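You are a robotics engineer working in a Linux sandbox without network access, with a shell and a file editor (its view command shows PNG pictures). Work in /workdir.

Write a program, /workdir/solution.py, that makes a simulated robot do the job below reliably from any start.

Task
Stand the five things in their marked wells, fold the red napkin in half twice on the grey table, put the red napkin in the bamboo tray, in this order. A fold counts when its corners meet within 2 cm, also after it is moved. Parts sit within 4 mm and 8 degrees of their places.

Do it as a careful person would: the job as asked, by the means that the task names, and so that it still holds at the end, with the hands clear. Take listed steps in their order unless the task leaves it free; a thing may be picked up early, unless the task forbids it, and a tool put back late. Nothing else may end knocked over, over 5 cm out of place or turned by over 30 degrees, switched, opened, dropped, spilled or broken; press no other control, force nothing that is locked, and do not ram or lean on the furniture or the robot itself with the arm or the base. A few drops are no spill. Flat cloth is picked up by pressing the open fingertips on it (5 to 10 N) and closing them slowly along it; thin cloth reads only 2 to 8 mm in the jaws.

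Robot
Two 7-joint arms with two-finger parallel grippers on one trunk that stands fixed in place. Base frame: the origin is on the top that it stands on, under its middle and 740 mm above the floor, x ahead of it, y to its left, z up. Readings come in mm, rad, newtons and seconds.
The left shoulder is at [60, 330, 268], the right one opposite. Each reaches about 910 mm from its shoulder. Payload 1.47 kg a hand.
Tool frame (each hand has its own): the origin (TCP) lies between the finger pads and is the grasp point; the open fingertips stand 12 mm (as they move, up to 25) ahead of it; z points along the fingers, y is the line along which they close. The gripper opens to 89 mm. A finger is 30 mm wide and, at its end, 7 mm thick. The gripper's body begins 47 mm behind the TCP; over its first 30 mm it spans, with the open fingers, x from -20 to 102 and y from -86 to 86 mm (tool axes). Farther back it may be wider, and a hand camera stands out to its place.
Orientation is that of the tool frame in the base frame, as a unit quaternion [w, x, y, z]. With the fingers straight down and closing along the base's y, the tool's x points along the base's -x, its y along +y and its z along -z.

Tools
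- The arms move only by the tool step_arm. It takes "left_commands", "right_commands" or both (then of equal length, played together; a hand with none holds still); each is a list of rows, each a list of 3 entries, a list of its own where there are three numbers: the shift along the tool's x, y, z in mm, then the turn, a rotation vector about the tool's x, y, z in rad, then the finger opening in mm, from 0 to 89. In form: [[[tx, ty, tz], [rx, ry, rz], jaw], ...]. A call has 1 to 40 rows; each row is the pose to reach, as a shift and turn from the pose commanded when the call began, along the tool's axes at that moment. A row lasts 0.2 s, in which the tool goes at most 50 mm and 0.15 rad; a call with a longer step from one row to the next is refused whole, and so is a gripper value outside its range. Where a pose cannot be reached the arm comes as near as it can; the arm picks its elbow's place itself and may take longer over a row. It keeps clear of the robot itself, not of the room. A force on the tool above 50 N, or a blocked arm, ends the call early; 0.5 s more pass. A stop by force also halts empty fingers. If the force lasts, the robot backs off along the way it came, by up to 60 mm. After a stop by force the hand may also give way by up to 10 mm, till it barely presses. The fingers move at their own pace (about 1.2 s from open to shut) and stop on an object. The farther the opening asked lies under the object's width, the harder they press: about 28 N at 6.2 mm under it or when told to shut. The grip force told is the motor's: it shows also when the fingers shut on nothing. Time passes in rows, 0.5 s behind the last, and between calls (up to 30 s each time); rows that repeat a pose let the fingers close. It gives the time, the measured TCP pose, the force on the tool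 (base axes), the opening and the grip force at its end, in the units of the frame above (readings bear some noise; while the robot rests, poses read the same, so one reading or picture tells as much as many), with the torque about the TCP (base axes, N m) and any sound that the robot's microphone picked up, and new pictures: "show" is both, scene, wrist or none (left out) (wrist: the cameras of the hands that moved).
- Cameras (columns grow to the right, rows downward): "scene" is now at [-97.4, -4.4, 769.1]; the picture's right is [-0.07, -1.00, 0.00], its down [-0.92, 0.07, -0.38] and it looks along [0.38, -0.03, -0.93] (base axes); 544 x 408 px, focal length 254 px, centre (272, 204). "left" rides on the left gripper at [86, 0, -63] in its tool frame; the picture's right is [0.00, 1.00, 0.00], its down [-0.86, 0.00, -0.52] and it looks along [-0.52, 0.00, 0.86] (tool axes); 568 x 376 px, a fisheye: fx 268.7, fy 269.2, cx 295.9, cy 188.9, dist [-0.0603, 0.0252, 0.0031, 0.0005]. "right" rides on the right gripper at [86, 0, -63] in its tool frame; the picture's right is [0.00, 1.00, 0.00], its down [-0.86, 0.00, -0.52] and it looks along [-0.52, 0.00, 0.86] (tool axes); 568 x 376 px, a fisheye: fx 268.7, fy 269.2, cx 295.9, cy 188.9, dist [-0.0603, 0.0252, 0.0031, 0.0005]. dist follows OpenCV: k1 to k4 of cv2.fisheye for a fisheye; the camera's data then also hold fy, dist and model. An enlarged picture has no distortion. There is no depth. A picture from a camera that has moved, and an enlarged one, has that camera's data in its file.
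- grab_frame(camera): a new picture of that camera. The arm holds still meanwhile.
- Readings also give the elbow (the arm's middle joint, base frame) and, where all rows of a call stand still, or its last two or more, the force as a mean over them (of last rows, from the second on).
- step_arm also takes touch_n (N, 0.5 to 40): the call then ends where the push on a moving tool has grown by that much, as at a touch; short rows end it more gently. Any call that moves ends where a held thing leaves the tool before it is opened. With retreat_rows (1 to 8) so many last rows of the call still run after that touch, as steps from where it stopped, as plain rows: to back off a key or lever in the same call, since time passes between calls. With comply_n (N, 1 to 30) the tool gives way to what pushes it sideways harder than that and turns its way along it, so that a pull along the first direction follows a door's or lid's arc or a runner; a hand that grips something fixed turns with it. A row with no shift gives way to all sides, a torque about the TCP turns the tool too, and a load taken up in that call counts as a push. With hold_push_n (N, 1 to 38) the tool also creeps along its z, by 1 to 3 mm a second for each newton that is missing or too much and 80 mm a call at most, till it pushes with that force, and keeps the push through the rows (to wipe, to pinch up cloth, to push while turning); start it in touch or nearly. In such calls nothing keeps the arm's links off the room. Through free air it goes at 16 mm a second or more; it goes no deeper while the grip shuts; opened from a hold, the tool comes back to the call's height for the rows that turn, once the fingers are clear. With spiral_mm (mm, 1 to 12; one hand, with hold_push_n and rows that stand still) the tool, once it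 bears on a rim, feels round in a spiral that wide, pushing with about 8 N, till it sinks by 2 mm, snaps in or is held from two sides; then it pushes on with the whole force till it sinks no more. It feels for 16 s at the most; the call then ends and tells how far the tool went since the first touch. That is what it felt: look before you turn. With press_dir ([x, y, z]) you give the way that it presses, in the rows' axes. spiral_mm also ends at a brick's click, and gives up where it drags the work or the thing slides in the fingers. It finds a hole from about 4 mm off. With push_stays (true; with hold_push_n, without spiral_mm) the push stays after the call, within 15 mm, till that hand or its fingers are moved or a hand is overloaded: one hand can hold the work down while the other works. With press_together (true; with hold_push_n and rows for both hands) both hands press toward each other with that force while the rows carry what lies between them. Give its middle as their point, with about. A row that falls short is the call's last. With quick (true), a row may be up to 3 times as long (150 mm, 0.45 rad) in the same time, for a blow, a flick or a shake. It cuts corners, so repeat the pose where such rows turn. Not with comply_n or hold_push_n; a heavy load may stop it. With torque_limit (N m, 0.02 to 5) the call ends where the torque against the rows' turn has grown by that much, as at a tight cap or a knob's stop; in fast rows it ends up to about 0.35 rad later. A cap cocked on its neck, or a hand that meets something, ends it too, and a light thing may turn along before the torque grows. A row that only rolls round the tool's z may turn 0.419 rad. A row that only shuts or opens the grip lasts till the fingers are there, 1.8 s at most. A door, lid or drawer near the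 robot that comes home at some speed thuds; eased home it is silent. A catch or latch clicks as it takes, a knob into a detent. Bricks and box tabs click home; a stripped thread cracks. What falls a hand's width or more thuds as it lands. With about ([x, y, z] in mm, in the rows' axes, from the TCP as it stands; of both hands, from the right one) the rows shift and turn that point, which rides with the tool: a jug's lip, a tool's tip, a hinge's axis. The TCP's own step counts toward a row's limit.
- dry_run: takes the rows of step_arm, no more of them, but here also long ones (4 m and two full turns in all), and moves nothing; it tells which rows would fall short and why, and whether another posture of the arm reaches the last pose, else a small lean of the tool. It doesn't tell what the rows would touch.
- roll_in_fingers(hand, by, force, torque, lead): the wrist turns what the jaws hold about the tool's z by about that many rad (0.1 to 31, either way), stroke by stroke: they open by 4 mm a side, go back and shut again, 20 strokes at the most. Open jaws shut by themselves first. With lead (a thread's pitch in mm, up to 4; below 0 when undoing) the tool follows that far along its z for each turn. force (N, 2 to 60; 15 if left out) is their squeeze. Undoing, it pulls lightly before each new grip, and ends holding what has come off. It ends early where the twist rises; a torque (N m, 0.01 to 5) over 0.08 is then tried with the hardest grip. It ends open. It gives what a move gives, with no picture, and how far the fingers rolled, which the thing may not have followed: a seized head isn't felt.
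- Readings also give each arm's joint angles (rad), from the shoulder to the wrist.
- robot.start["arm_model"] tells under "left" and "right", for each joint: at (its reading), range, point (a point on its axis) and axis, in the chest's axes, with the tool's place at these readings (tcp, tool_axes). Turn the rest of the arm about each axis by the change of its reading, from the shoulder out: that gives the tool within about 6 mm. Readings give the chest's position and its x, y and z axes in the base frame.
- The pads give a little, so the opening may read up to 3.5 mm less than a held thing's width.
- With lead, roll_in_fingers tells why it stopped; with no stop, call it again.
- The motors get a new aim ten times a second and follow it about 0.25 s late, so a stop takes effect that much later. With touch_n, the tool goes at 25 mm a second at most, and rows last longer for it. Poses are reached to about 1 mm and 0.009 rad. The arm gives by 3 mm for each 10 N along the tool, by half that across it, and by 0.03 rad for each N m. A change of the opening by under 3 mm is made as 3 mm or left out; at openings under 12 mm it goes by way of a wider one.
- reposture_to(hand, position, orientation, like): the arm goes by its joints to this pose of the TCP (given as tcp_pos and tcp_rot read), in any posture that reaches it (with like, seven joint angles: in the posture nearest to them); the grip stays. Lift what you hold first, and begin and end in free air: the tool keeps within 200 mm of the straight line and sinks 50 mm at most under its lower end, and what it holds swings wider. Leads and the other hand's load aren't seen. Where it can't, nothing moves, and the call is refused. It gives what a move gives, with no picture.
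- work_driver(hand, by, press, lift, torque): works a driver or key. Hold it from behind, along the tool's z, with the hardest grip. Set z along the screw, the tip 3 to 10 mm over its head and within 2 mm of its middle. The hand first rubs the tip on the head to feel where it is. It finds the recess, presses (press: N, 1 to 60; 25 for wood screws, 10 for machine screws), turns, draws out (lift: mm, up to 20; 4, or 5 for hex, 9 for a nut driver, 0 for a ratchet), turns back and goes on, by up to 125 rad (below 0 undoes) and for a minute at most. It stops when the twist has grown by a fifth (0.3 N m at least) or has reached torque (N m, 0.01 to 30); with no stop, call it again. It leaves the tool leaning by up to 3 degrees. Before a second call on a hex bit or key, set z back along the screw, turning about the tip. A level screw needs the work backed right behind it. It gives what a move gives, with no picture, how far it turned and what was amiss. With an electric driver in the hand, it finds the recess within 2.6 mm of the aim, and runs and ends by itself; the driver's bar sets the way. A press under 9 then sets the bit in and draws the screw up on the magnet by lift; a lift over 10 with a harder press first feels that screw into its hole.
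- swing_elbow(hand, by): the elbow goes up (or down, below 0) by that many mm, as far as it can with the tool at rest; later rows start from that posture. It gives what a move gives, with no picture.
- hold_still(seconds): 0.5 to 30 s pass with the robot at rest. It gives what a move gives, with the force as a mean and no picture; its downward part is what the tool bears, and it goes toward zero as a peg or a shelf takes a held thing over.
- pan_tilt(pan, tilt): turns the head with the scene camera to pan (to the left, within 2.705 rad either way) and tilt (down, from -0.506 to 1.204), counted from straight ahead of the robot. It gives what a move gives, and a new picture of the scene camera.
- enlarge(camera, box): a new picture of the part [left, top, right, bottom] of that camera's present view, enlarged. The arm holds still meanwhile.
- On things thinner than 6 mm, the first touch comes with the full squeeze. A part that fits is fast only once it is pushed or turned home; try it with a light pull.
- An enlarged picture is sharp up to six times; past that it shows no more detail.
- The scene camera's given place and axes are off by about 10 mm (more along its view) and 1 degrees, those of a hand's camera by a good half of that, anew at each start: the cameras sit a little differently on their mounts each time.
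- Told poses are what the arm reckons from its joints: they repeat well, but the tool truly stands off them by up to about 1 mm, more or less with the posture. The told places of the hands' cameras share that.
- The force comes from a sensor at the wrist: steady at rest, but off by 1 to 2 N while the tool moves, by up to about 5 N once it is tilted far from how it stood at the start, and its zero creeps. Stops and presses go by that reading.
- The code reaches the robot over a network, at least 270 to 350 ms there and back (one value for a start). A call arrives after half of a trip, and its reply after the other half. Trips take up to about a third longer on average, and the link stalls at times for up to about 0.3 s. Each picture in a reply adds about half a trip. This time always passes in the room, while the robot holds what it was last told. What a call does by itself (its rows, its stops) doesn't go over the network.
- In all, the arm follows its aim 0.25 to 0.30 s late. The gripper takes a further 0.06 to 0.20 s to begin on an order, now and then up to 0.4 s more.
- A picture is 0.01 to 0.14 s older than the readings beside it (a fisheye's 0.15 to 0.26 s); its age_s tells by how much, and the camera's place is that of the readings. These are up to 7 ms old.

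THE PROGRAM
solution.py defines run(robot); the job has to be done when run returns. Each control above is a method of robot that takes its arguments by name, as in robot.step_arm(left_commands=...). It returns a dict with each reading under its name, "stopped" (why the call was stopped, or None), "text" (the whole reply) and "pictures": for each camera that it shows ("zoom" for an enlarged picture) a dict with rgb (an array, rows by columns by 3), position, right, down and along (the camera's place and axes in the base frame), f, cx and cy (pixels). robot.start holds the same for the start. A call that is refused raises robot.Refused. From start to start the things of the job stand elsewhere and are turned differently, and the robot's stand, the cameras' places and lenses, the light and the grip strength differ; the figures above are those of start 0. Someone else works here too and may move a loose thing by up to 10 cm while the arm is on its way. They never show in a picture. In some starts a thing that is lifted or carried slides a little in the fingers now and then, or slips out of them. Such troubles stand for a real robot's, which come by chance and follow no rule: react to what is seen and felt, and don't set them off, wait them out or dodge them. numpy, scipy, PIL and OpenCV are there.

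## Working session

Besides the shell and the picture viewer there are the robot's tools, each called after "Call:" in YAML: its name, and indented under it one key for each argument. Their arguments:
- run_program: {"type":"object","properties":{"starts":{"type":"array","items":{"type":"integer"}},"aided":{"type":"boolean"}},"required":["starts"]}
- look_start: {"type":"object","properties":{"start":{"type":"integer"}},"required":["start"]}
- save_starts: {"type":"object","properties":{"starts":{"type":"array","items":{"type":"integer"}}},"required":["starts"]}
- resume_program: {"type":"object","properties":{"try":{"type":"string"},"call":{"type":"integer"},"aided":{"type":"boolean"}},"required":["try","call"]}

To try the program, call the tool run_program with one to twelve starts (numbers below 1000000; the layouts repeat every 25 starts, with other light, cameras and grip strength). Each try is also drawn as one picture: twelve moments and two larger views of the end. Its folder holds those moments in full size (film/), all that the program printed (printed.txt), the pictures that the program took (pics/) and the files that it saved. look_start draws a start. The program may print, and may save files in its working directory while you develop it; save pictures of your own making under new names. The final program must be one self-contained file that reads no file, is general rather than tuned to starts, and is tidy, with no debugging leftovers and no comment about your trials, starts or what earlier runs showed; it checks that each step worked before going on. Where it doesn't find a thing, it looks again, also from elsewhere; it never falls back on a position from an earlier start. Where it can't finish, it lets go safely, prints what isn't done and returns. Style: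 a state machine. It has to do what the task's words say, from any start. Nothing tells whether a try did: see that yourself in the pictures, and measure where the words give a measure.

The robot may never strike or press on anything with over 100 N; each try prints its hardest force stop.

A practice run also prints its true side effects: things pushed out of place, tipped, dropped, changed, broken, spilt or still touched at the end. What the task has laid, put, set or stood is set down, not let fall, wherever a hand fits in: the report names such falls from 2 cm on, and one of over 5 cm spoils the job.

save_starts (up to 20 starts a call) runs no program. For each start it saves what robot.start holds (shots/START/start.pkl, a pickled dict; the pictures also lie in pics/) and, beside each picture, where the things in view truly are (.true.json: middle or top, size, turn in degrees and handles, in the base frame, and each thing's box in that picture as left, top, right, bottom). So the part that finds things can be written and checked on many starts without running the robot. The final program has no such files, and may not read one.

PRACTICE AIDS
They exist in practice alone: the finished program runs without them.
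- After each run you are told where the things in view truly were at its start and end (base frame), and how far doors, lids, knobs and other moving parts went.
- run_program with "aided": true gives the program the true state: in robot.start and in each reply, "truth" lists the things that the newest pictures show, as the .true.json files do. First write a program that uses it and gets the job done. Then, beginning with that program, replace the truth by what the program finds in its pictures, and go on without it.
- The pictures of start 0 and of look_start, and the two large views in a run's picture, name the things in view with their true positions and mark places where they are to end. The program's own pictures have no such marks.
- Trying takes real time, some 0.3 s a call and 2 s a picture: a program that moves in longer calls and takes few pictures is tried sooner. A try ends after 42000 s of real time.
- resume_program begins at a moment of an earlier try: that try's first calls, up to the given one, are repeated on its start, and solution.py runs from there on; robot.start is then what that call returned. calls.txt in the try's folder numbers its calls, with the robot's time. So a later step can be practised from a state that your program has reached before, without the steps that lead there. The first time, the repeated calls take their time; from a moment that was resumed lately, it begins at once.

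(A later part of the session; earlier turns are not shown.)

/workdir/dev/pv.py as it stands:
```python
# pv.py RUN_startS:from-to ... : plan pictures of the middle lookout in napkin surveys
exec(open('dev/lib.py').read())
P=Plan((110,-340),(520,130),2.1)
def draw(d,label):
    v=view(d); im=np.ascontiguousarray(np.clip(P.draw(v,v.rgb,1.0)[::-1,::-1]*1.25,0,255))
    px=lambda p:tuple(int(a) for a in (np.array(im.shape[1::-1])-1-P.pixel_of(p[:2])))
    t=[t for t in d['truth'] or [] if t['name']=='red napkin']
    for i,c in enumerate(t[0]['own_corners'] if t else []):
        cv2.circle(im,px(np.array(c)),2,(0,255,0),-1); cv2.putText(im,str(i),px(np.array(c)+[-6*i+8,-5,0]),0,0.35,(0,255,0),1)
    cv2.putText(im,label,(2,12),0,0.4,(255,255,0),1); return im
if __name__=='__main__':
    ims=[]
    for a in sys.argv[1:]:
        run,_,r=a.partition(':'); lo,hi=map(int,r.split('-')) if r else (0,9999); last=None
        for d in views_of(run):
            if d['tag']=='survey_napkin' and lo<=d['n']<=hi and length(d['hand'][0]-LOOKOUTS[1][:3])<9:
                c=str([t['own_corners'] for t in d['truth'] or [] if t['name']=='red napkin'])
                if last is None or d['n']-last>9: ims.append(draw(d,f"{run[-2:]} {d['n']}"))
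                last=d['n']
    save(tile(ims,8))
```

```bash
cd /workdir; cat dev/pv3.py dev/pv2.py dev/vw.py dev/lim.py dev/spy2.py dev/trace.py dev/log.py dev/fixed.py| head -260; ls dev runs | tr '\n' ' ' | cut -c1-1500
```

```text
# pv3.py RUN [starts]: one row per start, one picture per napkin survey, with the pinches that followed
import sys,re,os,glob
args=sys.argv[1:]; sys.argv=sys.argv[:1]
exec(open('dev/pv.py').read().split("if __name__")[0].replace('Plan((110,-340),(520,130),2.1)','Plan((100,-340),(520,160),float(os.environ.get("CELL",1.9)))'))
rows=[]; N=int(os.environ.get('N',6))
for d in sorted(glob.glob(f'runs/{args[0]}_*'),key=lambda d:int(d.split('start')[1])):
    s=d.split('start')[1]
    if args[1:] and s not in args[1:]: continue
    pin=[]; n=0
    for l in open(d+'/log.txt'):
        m=re.match(r'STATE \w+ [\d.]+ call (\d+)',l)
        if m: n=int(m[1])
        if l.startswith('   pinch '): pin.append((n,eval(l[l.index('{'):])))
    ims=[]; last=None
    for v in views_of(os.path.basename(d)):
        if v['tag']=='survey_napkin' and length(v['hand'][0]-LOOKOUTS[1][:3])<9:
            if last is None or v['n']-last>9:
                im=draw(v,f"{s} {v['n']}"); px=lambda p:tuple(int(a) for a in (np.array(im.shape[1::-1])-1-P.pixel_of(p[:2])))
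                for n,ps in pin:
                    if 0<=n-v['n']<7:
                        for h,p in ps.items():
                            c=np.array(p[0]); u=22*unit(p[1]+PI/2); cv2.line(im,px(c-u),px(c+u),(0,255,255) if h=='left' else (255,255,255),2)
                ims.append(im)
            last=v['n']
    ims=ims[int(os.environ.get('FROM',0)):][:N]
    if ims: rows+=ims+[ims[0]*0]*(N-len(ims))
save(tile(rows,int(os.environ.get('COLS',N))))
import sys
sys.argv, args = sys.argv[:1], sys.argv[1:]
src=open("dev/pv.py").read().split("if __name__")[0].replace('Plan((110,-340),(520,130),2.1)','Plan(*eval(__import__("os").environ.get("PLAN","((110,-310),(530,130),1.15)")))'); exec(src)
ims=[]
for a in args:
    run,_,r=a.partition(':'); ks=[int(k) for k in r.split(',')]; last=None; k=0
    for d in views_of(run):
        if d['tag']=='survey_napkin' and length(d['hand'][0]-LOOKOUTS[1][:3])<9:
            if last is None or d['n']-last>9:
                if k in ks: ims.append(draw(d,f"{run[-2:]} {d['n']}"))
                k+=1
            last=d['n']
save(tile(ims,4))
"""vw.py RUN[:tagfilter] ... : tiles saved views"""
import sys
exec(open('dev/lib.py').read())
ims=[]; cols=4; W=320
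for a in sys.argv[1:]:
    if a.startswith("w="): W=int(a[2:])
for a in sys.argv[1:]:
    if a.startswith('cols='): cols=int(a[5:]); continue
    if a.startswith('w='): W=int(a[2:]); continue
    run,*f=a.split(':')
    for d in views_of(run):
        if f and not any(x==d['tag'] or x==str(d['n']) for x in f): continue
        im=np.ascontiguousarray(d['picture']['rgb']).astype('u1'); im=cv2.resize(im,(W,int(im.shape[0]*W/im.shape[1])),interpolation=cv2.INTER_AREA)
        im=(255*(im/255.)**0.7).astype('u1')
        cv2.putText(im,f"{run.replace('_start',' s')} {d['n']} {d['tag']}",(3,12),0,0.4,(255,255,0),1); ims.append(im)
save(tile(ims,cols))
MOST_TROUBLES=4; MOST_SPREADS=5
# dev: a scene picture of the hanging napkin
_feel3 = Rig.feel
def _feel4(self, goals, *a):
    r = _feel3(self, goals, *a)
    if getattr(self, 'tag', '') == 'spread' and self.measured('right')[0][0] > 490:
        p = self.robot.pan_tilt(pan=-0.1, tilt=0.8)['pictures']['scene']
        v = self.robot.enlarge(camera='scene', box=[202, 120, 342, 260])['pictures']['zoom']
        VIEWS.append(dict(picture=dict(v, rgb=cv2.imencode('.png', np.asarray(v['rgb'], np.uint8))[1]), n=self.robot.n, tag='hang'))
    return r
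Rig.feel = _feel4
# dev: traces states and key functions
def _wrap_state(name):
    f = getattr(Job, name)
    def g(self, *a):
        self.rig.tag = name; print('STATE', name, self.rig.reading['clock'], 'call', self.rig.robot.n)
        return f(self, *a)
    g.__name__ = name; setattr(Job, name, g)
for _n in 'recover locate_tray measure_wells survey_things pick carry place check_seat feel_table_edge survey_napkin spread fold_once slide_out fold_again stow check_tray lay_down stand_up take_back flick'.split():
    if hasattr(Job, _n): _wrap_state(_n)
_outl = Job.napkin_outlines
def _outl2(self, *a):
    o = _outl(self, *a); t = self.rig.robot.true('red napkin')
    if t:
        c = np.array(t['own_corners']); print('   TRUE', c.astype(int).tolist(), t['lies_open'], 'top', t['top_z'], 'max', length(c[:, None] - c).max().round())
    sq, stray = square_of(o[len(o) // 2]); print('   square', sq.round().astype(int).tolist(), 'sides', length(sq - np.roll(sq, 1, 0)).round(), 'stray', round(stray, 1), 'area', round(area_of(o[len(o) // 2]) / SIDE ** 2, 2), 'front', self.front)
    self.rig.robot.nap = t
    return o
Job.napkin_outlines = _outl2
_hold = take_hold
def take_hold(rig, plan):
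    t = getattr(rig.robot, 'nap', None); pinches = plan.pinches
    c = np.array(t['own_corners']) if isinstance(t, dict) else np.zeros((1, 3))
    print('   pinch', 'edge' if plan.course.way == PI else 'half' if plan.course.lean else 'y', {h: (p[:2].round().tolist(), float(round(p[3], 1)), 'corner', int(length(c[:, :2] - p[:2]).argmin()), round(length(c[:, :2] - p[:2]).min())) for h, p in pinches.items()})
    try: _hold(rig, plan)
    finally: print('   pinched', [rig.gap(h) for h in pinches])
_scoop = scoop_up
def scoop_up(rig, *a):
    try: return _scoop(rig, *a)
    finally: print('   scooped', [rig.gap(h) for h in HANDS])
_feel = Rig.feel
def _feel2(self, goals, *a):
    r = _feel(self, goals, *a)
    print('   feel', r, [(self.measured(h)[0].round(1).tolist(), float(round(self.measured(h)[0][2] - goals[h][-1][2], 1)), self.force(h).tolist()) for h in goals]); return r
Rig.feel = _feel2
_tt = trace_top
def trace_top(view, kind, place, floor, *a):
    r = _tt(view, kind, place, floor, *a); print('   top', kind.label, floor, None if r is None else r - place); return r
_ea = edges_at
def edges_at(o, c):
    r = _ea(o, c); print('   edges', c, r); return r
def main(robot):
    job = Job(robot)
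    if 'VARY' in globals(): VARY(robot)
    if robot.start['clock'] > 5:
        job.rig.fix['right'] = FIX; job.waiting = []; job.tray = np.array([300.5, TRAY_Y, 0.]); job.wells = {'x': 0}
        job.locate_tray = RESUME(job) if 'RESUME' in globals() else job.locate_tray
    job.run()
run = dev_run(main)
import sys, pickle, time, traceback
np.set_printoptions(precision=2, suppress=True, linewidth=170)
class Logged:
    """dev wrapper: logs calls"""
    def __init__(s, robot):
        s.r = robot; s.start = robot.start; s.Refused = robot.Refused; s.n = 0; s.f = open('calls.log', 'w'); s.truth = robot.start.get('truth'); s.t0=time.time()
        if len(s.start.get('pictures', {})) < 3:
            s.start = dict(s.start); s.start['pictures'] = dict(pickle.load(open('/workdir/shots/0/start.pkl', 'rb'))['pictures'], **s.start.get('pictures', {}))
    nap = None
    def __getattr__(s, name):
        def call(**kw):
            r = getattr(s.r, name)(**kw); s.n += 1
            if r.get('truth'): s.truth = r['truth']
            o = {k: (len(v) if k.endswith('commands') else v) for k, v in kw.items() if k not in ('like', 'orientation')}
            line = f"{s.n} {name} {o} real {time.time()-s.t0:.0f}"
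            if 'right_tcp_pos' in r:
                hs = [h for h in HANDS if h + '_commands' in kw or kw.get('hand') == h]
                line += f" t={r['clock']} " + ' '.join(f"|{h[0]} {r[h+'_tcp_pos']} F{r[h+'_force']} gap {r[h+'_finger_gap']} gf {r[h+'_grip_force']}" for h in hs) + f" {r['stopped']}"
            keys = ('clock','left_','right_','chest','head','left joints','right joints','left elbow','right elbow')
            if name not in ('enlarge','grab_frame'):
                for l in r['text'].split('\n'):
                    if l and not l.startswith(keys) and 'every row is in reach' not in l: line += '\n      > ' + l[:330]
            print(line, file=s.f, flush=True)
            return r
        return call
    def true(s, name):
        for t in s.truth or []:
            if t['name'] == name: return t
def keep(name, obj):
    pickle.dump(obj, open(name + '.pkl', 'wb'))
VIEWS = []
_look = Rig.look
def look_logged(self, camera, around=None):
    v = _look(self, camera, around)
    VIEWS.append(dict(picture=dict(v.picture, rgb=cv2.imencode('.png', np.asarray(v.picture['rgb'], np.uint8))[1]), hand=v.hand, fix=self.fix[camera].copy(), camera=camera, truth=self.robot.truth, n=self.robot.n, tag=getattr(self, 'tag', '')))
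    return v
Rig.look = look_logged
def dev_run(main):
    def run(robot):
        sys.stdout = open('log.txt', 'w', buffering=1)
        try: main(Logged(robot))
        except Exception: traceback.print_exc(file=sys.stdout)
        for i in range(0, len(VIEWS), 70): keep('views' + (str(i // 70) if i else ''), VIEWS[i:i + 70])
    return run
FIX = np.array([-0.6489991083952897, -0.5666983016593325, 4.95923738472077, -0.00046913073776190035, -0.0029383405060898673, -0.0033614319477180167]); TRAY_Y = 270
dev: base.py c1.py e1.py e2.py e3.py e4.py e5.py e6.py e7.py fix.py fixed.py hands.py k1.py k2.py k3.py k4.py kin.py lib.py lim.py log.py ly.py m.py mont.py outl.pkl p1.py pv.py pv2.py pv3.py q.py queue.txt show.sh spy.py spy2.py src_old src_old2 sum.py t1.py t10.py t11.py t12.py t13.py t14.py t2.py t20.py t21.py t22.py t23.py t24.py t25.py t26.py t27.py t28.py t29.py t3.py t4.py t5.py t6.py t7.py t8.py t9.py trace.py v1.py vw.py whole.py x.py y.py z.py zv.py  runs: 002_start1 004_start0 005_start0 006_start10 006_start15 006_start3 006_start7 007_start3 008_start7 009_start0 009_start1 009_start3 010_start15 011_start0 011_start11 011_start12 011_start14 011_start19 011_start2 011_start20 011_start22 011_start23 011_start24 011_start5 011_start8 012_start0 012_start14 012_start22 012_start5 013_start0 014_start0 014_start14 014_start22 014_start23 014_start5 014_start8 015_start0 015_start22 016_start5 017_start5 018_start5 019_start0 019_start1 019_start11 019_start13 019_start2 019_start4 019_start6 019_start9 020_start0 021_start0 022_start0 023_start0 024_start0 025_start0 026_start0 027_start0 028_start0 029_start0 030_start0 031_start0 032_start0 033_start0 034_start0 035_start0 036_start0 037_start0 038_start0 039_start0 040_start0 041_start0 041_start11 041_start13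 041_start14 041_start17 041_start19 041_start20 041_start3 041_start4 041_start9 042_start0 043_start0 044_start0 045_start0 046_start0 047_start0 048_start0 049_start0 050_start0 051_start0 052_start0 053
```

```bash
cd /workdir; N=6 python3 dev/pv3.py 058 10 14 15 20 9 0
```

```text
(no output)
```

View /workdir/pics/a.png

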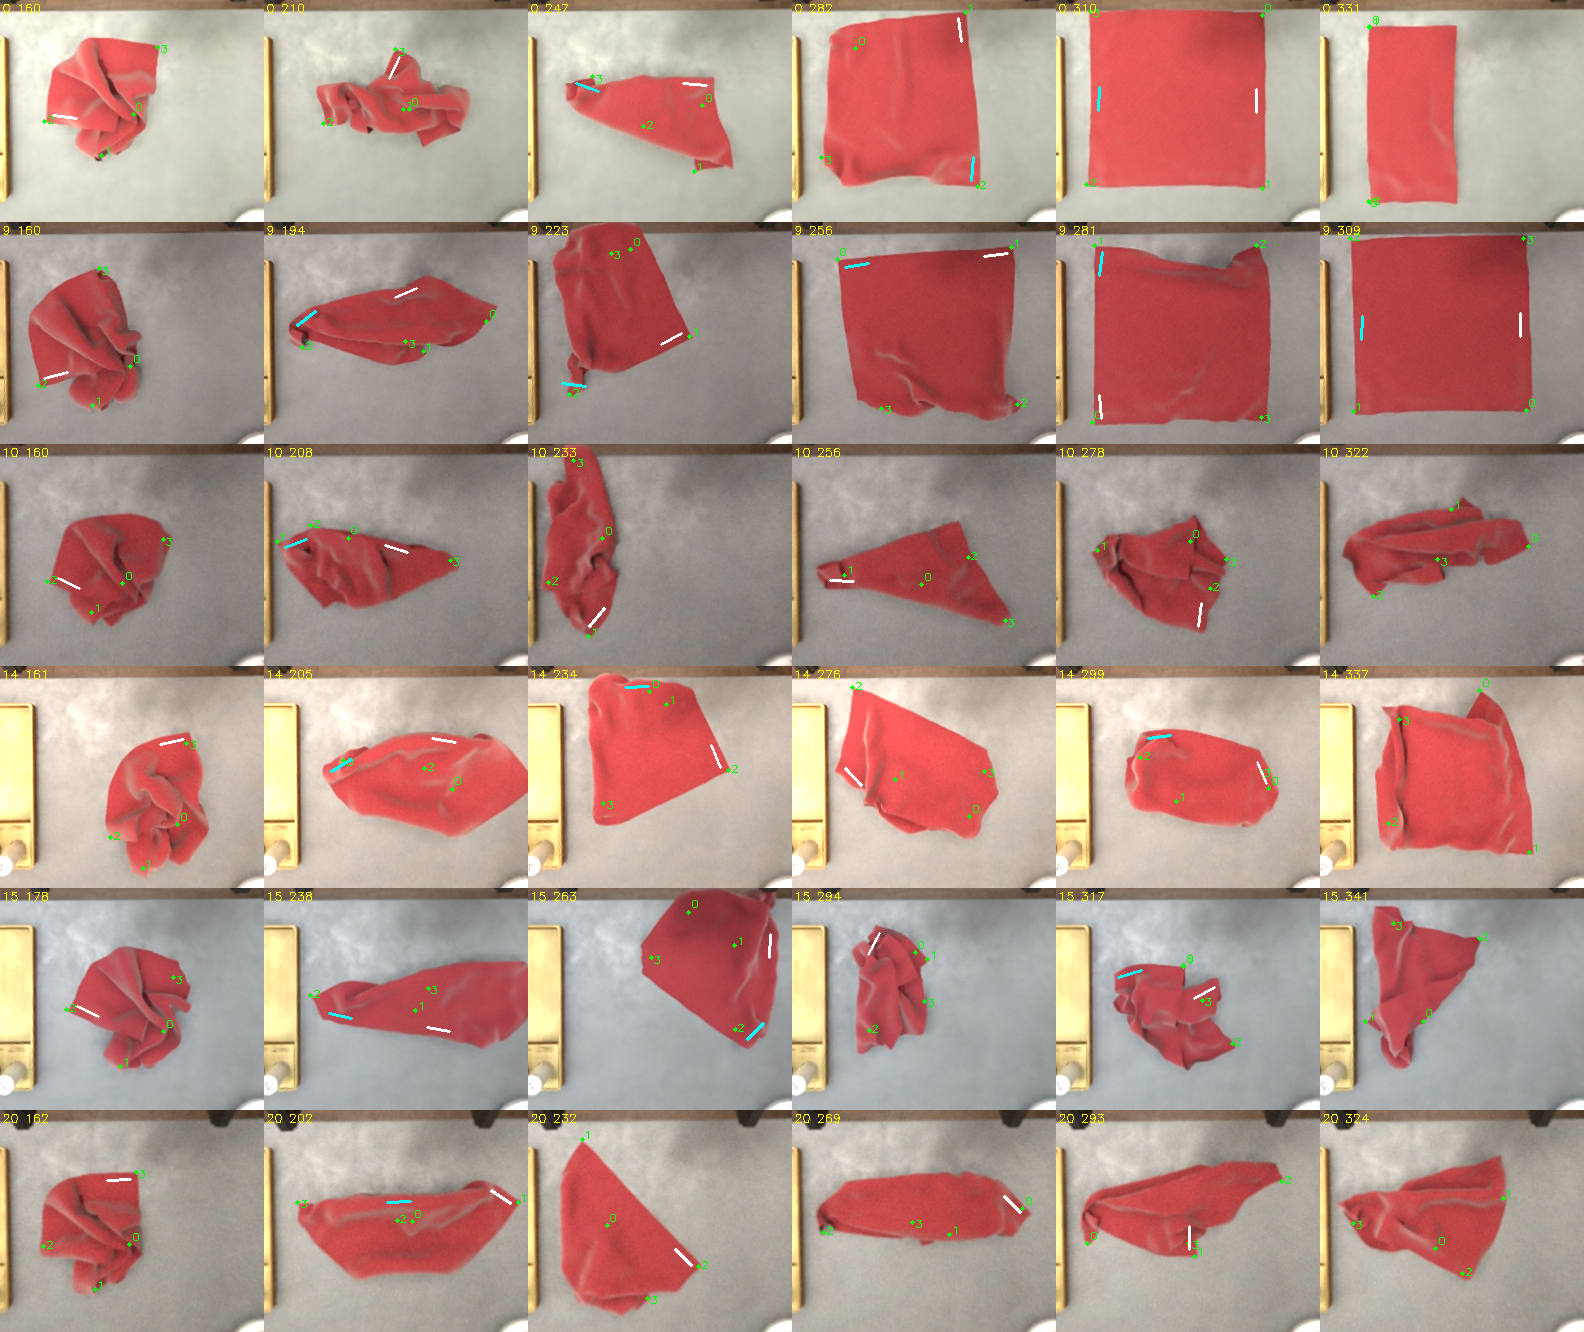

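```bash
cd /workdir; python3 dev/sum.py 057 | cut -c1-230; N=6 python3 dev/pv3.py 058 13 16 17 19 23; cp pics/a.png pics/b.png;  N=3 COLS=6 python3 dev/pv3.py 057
```

```text
057_start1: +++++ 0.37 SPREAD@163 r:l2rx 0.8 SPREAD@192 r:l1r0 0.84 SPREAD@227 r:l1rx [a hand fell short of its goal@227] LAY_DOWN@238 0.55 SPREAD@257 r:r2 0.38 SPREAD@281 r:lxr1 0.59 SPREAD@312 Not done: the napkin is not folded 
057_start2: +++++ 0.32 SPREAD@175 r:lxrx 0.78 SPREAD@200 r:lxr0 0.85 SPREAD@225 r:lxr0 [the left arm cannot change its posture: it found no@244] [the tray does not show@247]*** Not done: the napkin is not folded twice; the napkin 
057_start3: +++++ 0.32 SPREAD@163 r:l2rx 0.61 SPREAD@189 r:l3rx [stopped in row 15 (left hand): the held thing left @189] 0.61 SPREAD@215 r:l3rx 0.49 SPREAD@241 r:r1 0.37 SPREAD@265 r:lxrx 0.51 SPREAD@290 Not done: the napkin is n
057_start4: +++++ 0.33 SPREAD@188 r:lxr3 [a hand fell short of its goal@188] LAY_DOWN@201 0.17 SPREAD@220 [the napkin is not where it was seen@220] 0.17 SPREAD@239 [the napkin is not where it was seen@239] 0.17 SPREAD@280 [the nap
057_start5: +++++ 0.28 SPREAD@166 r:l2r3 0.8 SPREAD@197 r:lxrx [a hand fell short of its goal@197] LAY_DOWN@207 0.37 SPREAD@225 r:r2 0.32 SPREAD@248 r:lxr0 [a hand fell short of its goal@248] LAY_DOWN@263 0.23 SPREAD@282 r:r3 0.48
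057_start6: +++++ 0.35 SPREAD@163 r:l2rx 0.83 SPREAD@189 r:lxr0 [a hand fell short of its goal@189] LAY_DOWN@199 0.41 SPREAD@217 r:r2 0.3 SPREAD@241 r:lxrx 0.34 SPREAD@267 r:l2rx 0.7 SPREAD@305 Not done: the napkin is not folded t
057_start7: +++++ 0.31 SPREAD@163 r:l2r3 0.78 SPREAD@193 r:lxr0 0.78 SPREAD@224 r:l3r2 [a hand fell short of its goal@224] LAY_DOWN@235 0.4 SPREAD@253 r:r1 0.5 SPREAD@277 r:l1rx [stopped in row 19 (right hand): the held thing left
057_start8: +++++ 0.31 SPREAD@163 r:l2rx 0.8 SPREAD@189 r:lxr0 [a hand fell short of its goal@189] LAY_DOWN@210 0.38 SPREAD@229 r:r1 0.42 SPREAD@253 r:lxr0 0.64 SPREAD@278 r:l2r3 0.76 SPREAD@315 Not done: the napkin is not folded 
057_start11: +++++ 0.33 SPREAD@163 r:l2rx 0.88 SPREAD@197 r:l3rx [a hand fell short of its goal@197] LAY_DOWN@207 0.45 SPREAD@225 r:l2 [stopped in row 19 (left hand): the held thing left @225] LAY_DOWN@234 0.25 SPREAD@255 r:lxr3 0
057_start13: +++++ 0.31 SPREAD@172 r:l2r3 0.76 SPREAD@206 r:lxr0 [the left arm cannot change its posture: it found no@225] 0.66 SPREAD@241 r:l3r0 0.67 SPREAD@266 r:lxr1 0.79 SPREAD@291 f:l1r2 0.95 SPREAD@316 Not done: the napkin i
```

View /workdir/pics/b.png

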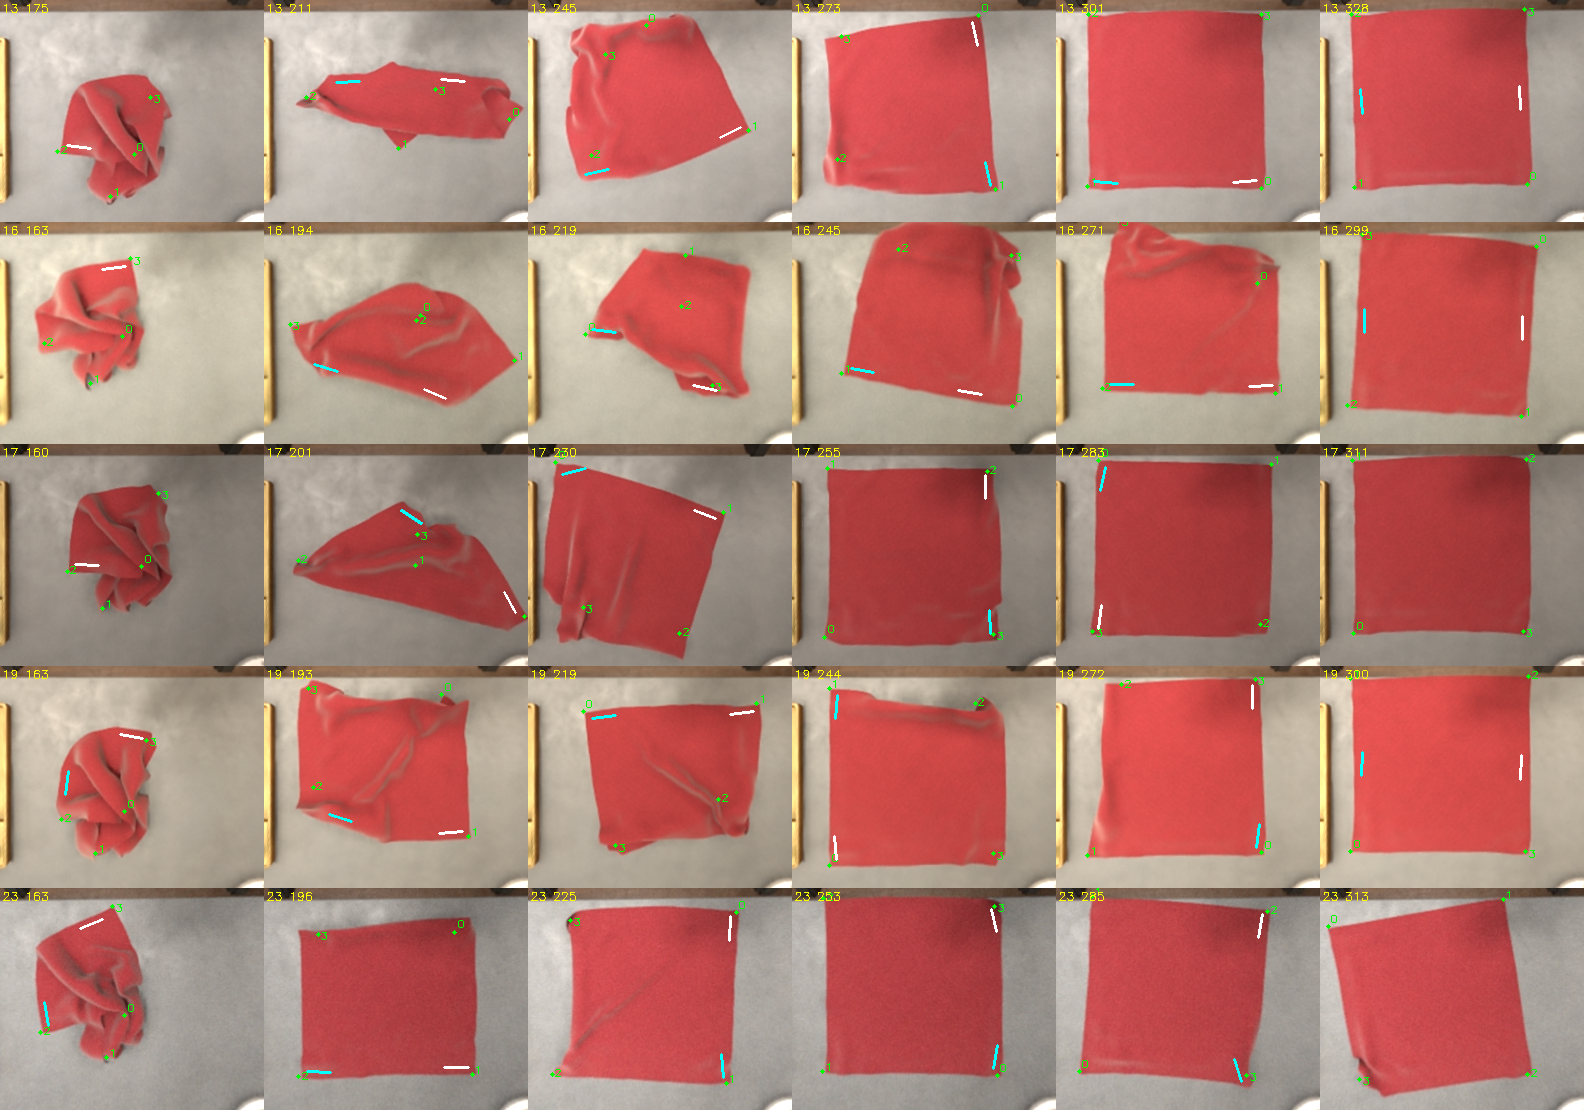

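View /workdir/pics/a.png

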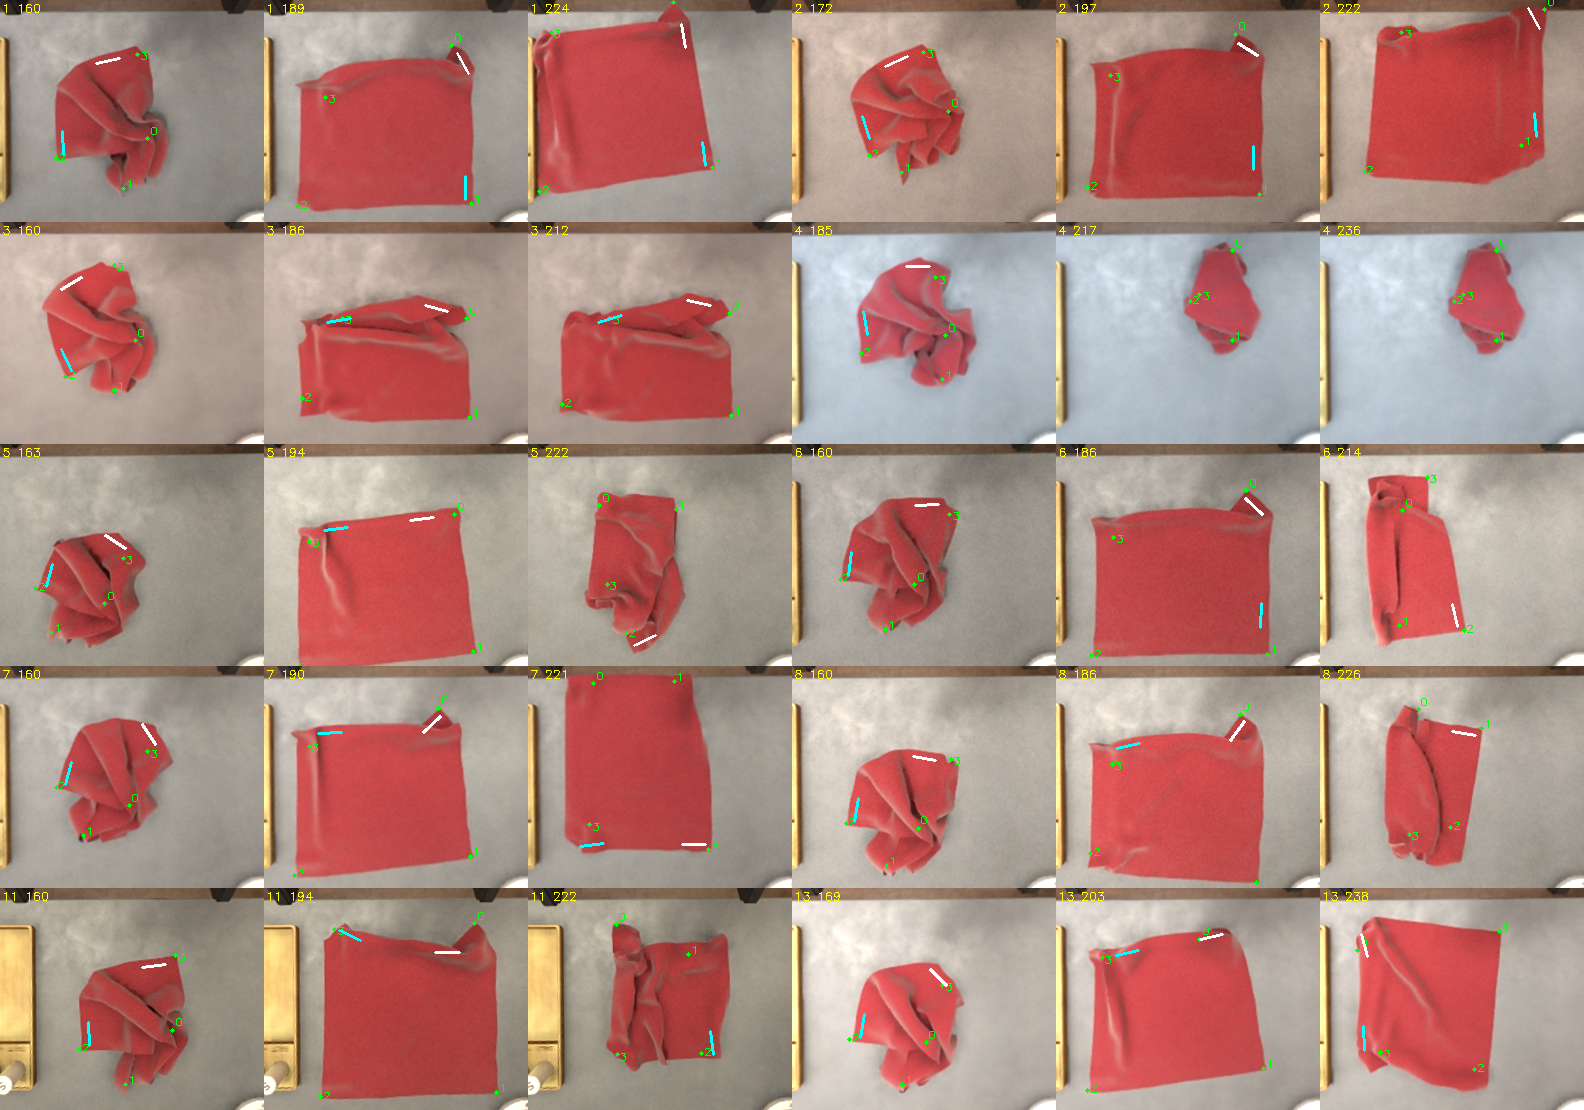

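```bash
cd /workdir; cat dev/t20.py dev/t22.py; sed -n 1,60p dev/lib.py; grep -n -A22 "^163 " runs/058_start10/calls.log | cut -c1-330 | head -70
```

```text
exec(open('dev/lib.py').read())
import os
def surveys(run):
    V=[d for d in views_of(run) if d['tag']=='survey_napkin']; out=[]
    for a,b,c in zip(V,V[1:],V[2:]):
        if all(length(d['hand'][0]-L[:3])<9 for d,L in zip((a,b,c),LOOKOUTS)): out.append((a,b,c))
    return out
if __name__=='__main__':
    data=[]
    for r in sys.argv[2:]:
      for d in sorted(glob.glob(f'runs/{r}*')):
        run=os.path.basename(d)
        for k,tri in enumerate(surveys(run)):
            o=[napkin_outline(view(x)) for x in tri]
            if any(x is None for x in o): continue
            t=[t for t in tri[1]['truth'] or [] if t['name']=='red napkin']
            data.append(dict(run=run,k=k,n=tri[1]['n'],outlines=o,true=np.array(t[0]['own_corners']) if t else None,view=tri[1]))
    pickle.dump(data,open(sys.argv[1],'wb')); print(len(data))
# offline: which spread is planned for each surveyed state
exec(open('dev/lib.py').read())
class Fake:
    start=S0; Refused=RuntimeError
ims=[]; P=Plan((110,-330),(530,130),2.0)
for d in load(sys.argv[1]):
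    if not eval(sys.argv[2]): continue
    s=int(d['run'].split('start')[1]); job=Job(Fake()); job.front=500.6; job.tray=np.array([300.5,things(s)['bamboo tray']['centre'][1] if 'bamboo tray' in things(s) else 270,0.])
    a,o,b=d['outlines']; job.outline=o; job.tips=tips_of(o,(a,b)); job.areas=[area_of(o)]; t0=time.time()
    if lies_open(o): plan=next((w for e in middle_lines(o,job.tips) for w in job.safe_ways(halvings(e,job.free_limit()-205))),None); what='fold'
    else: plan=next(job.ways_to_spread(),None); what='one' if plan and len(plan.pinches)==1 else 'none' if not plan else ('edge' if plan.course.way==PI else 'y')+('F' if any(1 for _,*p in smooth_sides(o,job.tips) for q in side_spreadings(*p,job.front,job.free_limit()) if q.widest==plan.widest) else 'R')
    v=view(d['view']); im=np.ascontiguousarray(np.clip(P.draw(v,v.rgb,1.0)[::-1,::-1]*1.25,0,255)); px=lambda p:tuple(int(a) for a in (np.array(im.shape[1::-1])-1-P.pixel_of(p[:2])))
    if plan:
        for h,p in plan.pinches.items():
            for sg in (-1,1):
                c=p[:2]+sg*25*unit(p[3]+PI/2); cv2.line(im,px(c-15*unit(p[3])),px(c+15*unit(p[3])),(0,255,255) if h=='left' else (0,0,255),2)
        print(d['run'][-2:],d['k'],what,'way',round(plan.course.way,1),[round(p[3]%(2*PI),1) for p in plan.pinches.values()],[round(x[0]) for x in smooth_sides(o,job.tips)],'apart',round(plan.apart),round(plan.widest),f'{time.time()-t0:.1f}s')
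    for c in d['true']: cv2.circle(im,px(c),2,(0,255,0),-1)
    cv2.putText(im,f"{d['run'][-2:]} {d['k']} {what}",(2,12),0,0.4,(255,255,0),1); ims.append(im)
save(tile(ims,7))
import pickle,json,time,glob,sys
for f in sorted(glob.glob('src/*.py')): exec(open(f).read())
np.set_printoptions(precision=2, suppress=True, linewidth=170)
def load(p): return pickle.load(open(p,'rb'))
def things(s):
    th={}
    for c in ['scene','left','right']:
        for t in json.load(open(f'shots/{s%25}/pics/000_{c}.true.json'))['things']: th.setdefault(t['name'],t)
    return th
def view(d,fix=None): return View(d['picture'],d['fix'] if fix is None else fix,d['hand'])
def save(im,name='a'): cv2.imwrite(f'pics/{name}.png',np.clip(im,0,255).astype('u1')[:,:,::-1])
def tile(ims,cols):
    H=max(i.shape[0] for i in ims);W=max(i.shape[1] for i in ims)
    ims=[np.pad(i,((0,H-i.shape[0]),(0,W-i.shape[1]),(0,0))) for i in ims]
    while len(ims)%cols: ims.append(ims[0]*0)
    return np.vstack([np.hstack(ims[i:i+cols]) for i in range(0,len(ims),cols)])
S0=load('shots/0/start.pkl'); ARMS={h:Arm(S0['arm_model'][h],np.array(S0['chest position'])) for h in HANDS}

def views_of(run):
    V=[d for f in sorted(glob.glob(f'runs/{run}/views*.pkl')) for d in load(f)]
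    for d in V:
        if d['picture']['rgb'].ndim<3: d['picture']['rgb']=cv2.imdecode(d['picture']['rgb'],1)
    return V
169:163 grab_frame {'camera': 'right'} real 1792
170-164 reposture_to {'hand': 'right', 'position': [371.6353186735418, -94.96347403910397, 173.4043576696041]} real 1813 t=317.6 |r [371.3, -95.4, 174.0] F[-1.4, 0.0, -0.3] gap 88.8 gf 0.1 None
171-165 step_arm {'right_commands': 1} real 1823 t=319.3 |r [371.7, -95.2, 173.9] F[-1.0, 0.3, -0.2] gap 43.9 gf 0.0 None
172-166 reposture_to {'hand': 'left', 'position': [285.43369295480665, 42.93819735352321, 173.50115004354535]} real 1837 t=322.4 |l [285.8, 43.8, 174.0] F[-0.8, -0.1, -0.2] gap 88.8 gf 0.0 None
173-167 step_arm {'left_commands': 1} real 1848 t=325.0 |l [285.6, 42.5, 174.0] F[-0.9, 0.2, 0.2] gap 43.9 gf 0.0 None
174-168 dry_run {'left_commands': 18, 'right_commands': 18} real 1852
175-      > left hand would fall short: row 15, 16 (row 15: the arm would meet the other arm; short by 20.0 mm and 0.0 rad; no clear posture reaches the last pose from here)
176-169 reposture_to {'hand': 'left', 'position': [363.21049855212743, 640.3234149649854, 263.41026964919484]} real 1864 t=328.7 |l [364.2, 639.4, 263.3] F[-1.0, -0.2, 0.0] gap 43.9 gf 0.1 None
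177-170 step_arm {'right_commands': 1} real 1870 t=329.9 |r [367.4, -111.2, 173.6] F[-0.5, -0.1, -0.8] gap 43.9 gf 0.1 None
178-171 reposture_to {'hand': 'left', 'position': [285.43369295480665, 42.93819735352321, 173.50115004354535]} real 1881 t=332.2 |l [285.5, 40.8, 173.9] F[-0.6, 0.0, 0.1] gap 43.9 gf 0.1 None
179-172 dry_run {'left_commands': 18, 'right_commands': 18} real 1888
180-      > left hand would fall short: row 14, 15, 16 (row 14: the arm would meet the other arm; short by 6.0 mm and 0.0 rad; no clear posture reaches the last pose from here)
181-173 reposture_to {'hand': 'left', 'position': [363.21049855212743, 640.3234149649854, 263.41026964919484]} real 1903 t=335.3 |l [363.2, 640.5, 263.2] F[-0.8, -0.1, -0.1] gap 43.9 gf 0.1 None
182-174 step_arm {'right_commands': 2} real 1910 t=336.6 |r [361.9, -126.6, 173.4] F[-0.7, 0.2, -0.1] gap 43.9 gf 0.1 None
183-175 reposture_to {'hand': 'left', 'position': [285.43369295480665, 42.93819735352321, 173.50115004354535]} real 1918 t=338.9 |l [285.3, 41.6, 174.4] F[-0.8, 0.1, -0.4] gap 43.9 gf 0.1 None
184-176 dry_run {'left_commands': 18, 'right_commands': 18} real 1925
185-      > left hand would fall short: row 15, 16 (row 15: the arm would meet the other arm; short by 21.0 mm and 0.0 rad; no clear posture reaches the last pose from here)
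186-177 reposture_to {'hand': 'left', 'position': [363.21049855212743, 640.3234149649854, 263.41026964919484]} real 1942 t=342.5 |l [363.9, 639.5, 262.4] F[-0.7, -0.2, -0.1] gap 43.9 gf 0.0 None
187-178 step_arm {'right_commands': 4} real 1948 t=344.2 |r [372.9, -72.4, 173.5] F[-0.7, 0.4, 0.2] gap 43.9 gf 0.0 None
188-179 reposture_to {'hand': 'left', 'position': [285.43385478225866, 42.93826347246977, 173.50105394039355]} real 1972 t=350.9 |l [285.6, 43.1, 173.9] F[-0.6, 0.0, 0.3] gap 43.9 gf 0.1 None
189-180 dry_run {'left_commands': 18, 'right_commands': 18} real 1977
190-      > left hand would fall short: row 15, 16 (row 15: the arm would meet the other arm; short by 20.0 mm and 0.0 rad; no clear posture reaches the last pose from here)
191-181 reposture_to {'hand': 'left', 'position': [363.21049855212743, 640.3234149649854, 263.41026964919484]} real 1999 t=357.3 |l [363.0, 640.7, 263.9] F[-1.0, -0.4, -0.4] gap 43.9 gf 0.0 None
```

```bash
cd /workdir; for s in 0 9 10 13 14 15 16 17 19 20 23; do echo "== $s"; grep -B1 "would fall short" runs/058_start$s/calls.log | grep -v "^--" | sed 's/ real.*//; s/dry_run//; s/_commands//g; s/ hand would fall short//; s/; no clear posture.*//; s/the arm would meet the other arm/OTHER/; s/ mm and .* rad//' | paste - - | cut -c1-200 | head -14; done
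```

```text
== 0
168  {'left': 18, 'right': 18}	      > left: row 16 (row 16: OTHER; short by 56.0
172  {'left': 18, 'right': 18}	      > left: row 16 (row 16: OTHER; short by 24.0
176  {'left': 18, 'right': 18}	      > left: row 16 (row 16: OTHER; short by 23.0
180  {'left': 18, 'right': 18}	      > left: row 14, 15, 16 (row 14: OTHER; short by 7.0; another posture of the arm reaches the last pose)
184  {'left': 18, 'right': 18}	      > left: row 15, 16 (row 15: OTHER; short by 21.0
188  {'left': 18, 'right': 18}	      > left: row 16 (row 16: OTHER; short by 144.0
218  {'left': 18, 'right': 18}	      > left: row 16 (row 16: OTHER; short by 111.0
222  {'left': 18, 'right': 18}	      > left: row 16 (row 16: OTHER; short by 111.0
226  {'left': 18, 'right': 18}	      > left: row 16 (row 16: OTHER; short by 122.0
254  {'left': 18, 'right': 18}	      > left: row 14, 15, 16 (row 14: OTHER; short by 23.0
258  {'left': 18, 'right': 18}	      > left: row 14, 15, 16 (row 14: OTHER; short by 7.0
== 9
167  {'left': 18, 'right': 18}	      > left: row 7, 11, 16, 17, 18 (row 7: OTHER; short by 101.0
171  {'left': 18, 'right': 18}	      > left: row 7, 11, 16 (row 7: OTHER; short by 99.0
201  {'left': 18, 'right': 18}	      > left: row 16 (row 16: OTHER; short by 154.0
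230  {'left': 18, 'right': 18}	      > left: row 14, 15, 16 (row 14: OTHER; short by 9.0; another posture of the arm reaches the last pose)
234  {'left': 18, 'right': 18}	      > left: row 16 (row 16: OTHER; short by 342.0; another posture of the arm reaches the last pose)
== 10
168  {'left': 18, 'right': 18}	      > left: row 15, 16 (row 15: OTHER; short by 20.0
172  {'left': 18, 'right': 18}	      > left: row 14, 15, 16 (row 14: OTHER; short by 6.0
176  {'left': 18, 'right': 18}	      > left: row 15, 16 (row 15: OTHER; short by 21.0
180  {'left': 18, 'right': 18}	      > left: row 15, 16 (row 15: OTHER; short by 20.0
184  {'left': 18, 'right': 18}	      > left: row 15, 16 (row 15: OTHER; short by 21.0
285  {'left': 18, 'right': 18}	      > left: row 14, 15, 16 (row 14: OTHER; short by 16.0
289  {'left': 18, 'right': 18}	      > left: row 14, 15, 16 (row 14: OTHER; short by 15.0
293  {'left': 18, 'right': 18}	      > left: row 14, 15, 16 (row 14: OTHER; short by 14.0
297  {'left': 18, 'right': 18}	      > left: row 14, 15, 16 (row 14: OTHER; short by 9.0
301  {'left': 18, 'right': 18}	      > left: row 14, 15, 16 (row 14: OTHER; short by 16.0
== 13
183  {'left': 18, 'right': 18}	      > left: row 14, 15, 16 (row 14: OTHER; short by 6.0
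187  {'left': 18, 'right': 18}	      > left: row 14, 15, 16 (row 14: OTHER; short by 8.0
191  {'left': 18, 'right': 18}	      > left: row 14, 15, 16 (row 14: OTHER; short by 11.0
219  {'left': 18, 'right': 18}	      > left: row 15, 16 (row 15: OTHER; short by 10.0; another posture of the arm reaches the last pose)
223  {'left': 18, 'right': 18}	      > left: row 14, 15, 16 (row 14: OTHER; short by 3.0; another posture of the arm reaches the last pose)
== 14
169  {'left': 18, 'right': 18}	      > left: row 14, 15, 16 (row 14: OTHER; short by 6.0
173  {'left': 18, 'right': 18}	      > left: row 14, 15, 16 (row 14: OTHER; short by 6.0
177  {'left': 18, 'right': 18}	      > left: row 14, 15, 16 (row 14: OTHER; short by 7.0
181  {'left': 18, 'right': 18}	      > left: row 13, 15 (row 13: the arm would meet the robot's body; short by 10.0; another posture of the arm reaches the last pose)
185  {'left': 18, 'right': 18}	      > left: row 13, 15 (row 13: the arm would meet the robot's body; short by 9.0; another posture of the arm reaches the last pose)
212  {'left': 18, 'right': 18}	      > left: row 14, 15 (row 14: OTHER; short by 4.0
241  {'left': 18, 'right': 18}	      > left: row 8, 15 (row 8: OTHER; short by 7.0; another posture of the arm reaches the last pose)
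245  {'left': 18, 'right': 18}	      > left: row 16 (row 16: OTHER; short by 330.0; another posture of the arm reaches the last pose)
249  {'left': 18, 'right': 18}	      > left: row 14, 15, 16 (row 14: OTHER; short by 14.0
253  {'left': 18, 'right': 18}	      > left: row 14, 15 (row 14: OTHER; short by 4.0
306  {'left': 18, 'right': 18}	      > left: row 14, 15, 16 (row 14: OTHER; short by 11.0
310  {'left': 18, 'right': 18}	      > left: row 15 (row 15: OTHER; short by 10.0
== 15
186  {'left': 18, 'right': 18}	      > left: row 14, 15, 16 (row 14: OTHER; short by 10.0
190  {'left': 18, 'right': 18}	      > left: row 14, 15, 16 (row 14: OTHER; short by 11.0
194  {'left': 18, 'right': 18}	      > left: row 14, 15, 16 (row 14: OTHER; short by 12.0
198  {'left': 18, 'right': 18}	      > left: row 14, 15, 16 (row 14: OTHER; short by 8.0
202  {'left': 18, 'right': 18}	      > left: row 13 (row 13: the arm would meet the robot's body; short by 15.0; another posture of the arm reaches the last pose)
      > right: row 13 (row 13: OTHER; short by 10.0; another posture of the arm reaches the last pose)	206  {'left': 18, 'right': 18}
      > left: row 8 (row 8: OTHER; short by 5.0; another posture of the arm reaches the last pose)	210  {'left': 18, 'right': 18}
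      > left: row 3, 13, 15 (row 3: OTHER; short by 25.0; another posture of the arm reaches the last pose)	214  {'left': 18, 'right': 18}
      > left: row 4, 13, 15 (row 4: OTHER; short by 16.0; another posture of the arm reaches the last pose)	218  {'left': 18, 'right': 18}
      > left: row 7, 13, 15 (row 7: OTHER; short by 64.0; another posture of the arm reaches the last pose)	
== 16
170  {'left': 18, 'right': 18}	      > left: row 16 (row 16: OTHER; short by 122.0
174  {'left': 18, 'right': 18}	      > left: row 16 (row 16: OTHER; short by 165.0
== 17
168  {'left': 18, 'right': 18}	      > left: row 11, 16 (row 11: OTHER; short by 10.0
172  {'left': 18, 'right': 18}	      > left: row 11, 16 (row 11: OTHER; short by 10.0
176  {'left': 18, 'right': 18}	      > left: row 16 (row 16: OTHER; short by 167.0
180  {'left': 18, 'right': 18}	      > left: row 11, 16 (row 11: OTHER; short by 18.0
== 19
171  {'left': 18, 'right': 18}	      > left: row 15 (row 15: OTHER; short by 10.0
== 20
79  {'right': 4}	      > right: row 4 (row 4: the arm would meet the robot's body; short by 51.0; another posture of the arm reaches the last pose)
169  {'left': 18, 'right': 18}	      > left: row 14, 15, 16 (row 14: OTHER; short by 9.0; another posture of the arm reaches the last pose)
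174  {'left': 18, 'right': 18}	      > left: row 16 (row 16: OTHER; short by 156.0
178  {'left': 18, 'right': 18}	      > left: row 11, 16 (row 11: OTHER; short by 16.0
182  {'left': 18, 'right': 18}	      > left: row 8, 16 (row 8: OTHER; short by 31.0
      > right: row 8, 9, 10, 11, 12, 13, 14, 15, 16, 17, 18 (row 8: OTHER; short by 13.0; another posture of the arm reaches the last pose)	209  {'left': 18, 'right': 18}
      > left: row 16 (row 16: OTHER; short by 12.0	239  {'left': 18, 'right': 18}
      > left: row 10, 11, 12 (row 10: OTHER; short by 21.0	      > right: row 8, 9, 10, 11, 12, 13, 14, 15, 16, 17, 18 (row 8: the arm would meet the robot's body; short by 52.0; another posture of th
243  {'left': 18, 'right': 18}	      > left: row 10, 11, 12, 13, 14 (row 10: OTHER; short by 17.0
      > right: row 8, 9, 10, 11, 12, 13, 14, 15, 16, 17, 18 (row 8: the arm would meet the robot's body; short by 52.0; another posture of the arm reaches the last pose)	248  {'left': 18, 'right': 18}
      > left: row 14, 15 (row 14: OTHER; short by 6.0; another posture of the arm reaches the last pose)	299  {'left': 18, 'right': 18}
      > left: row 15, 16 (row 15: OTHER; short by 23.0; another posture of the arm reaches the last pose)	303  {'left': 18, 'right': 18}
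      > left: row 14, 15, 16 (row 14: OTHER; short by 6.0; another posture of the arm reaches the last pose)	
== 23
170  {'left': 18, 'right': 18}	      > left: row 7, 16 (row 7: OTHER; short by 93.0
174  {'left': 18, 'right': 18}	      > left: row 7, 16 (row 7: OTHER; short by 89.0
```

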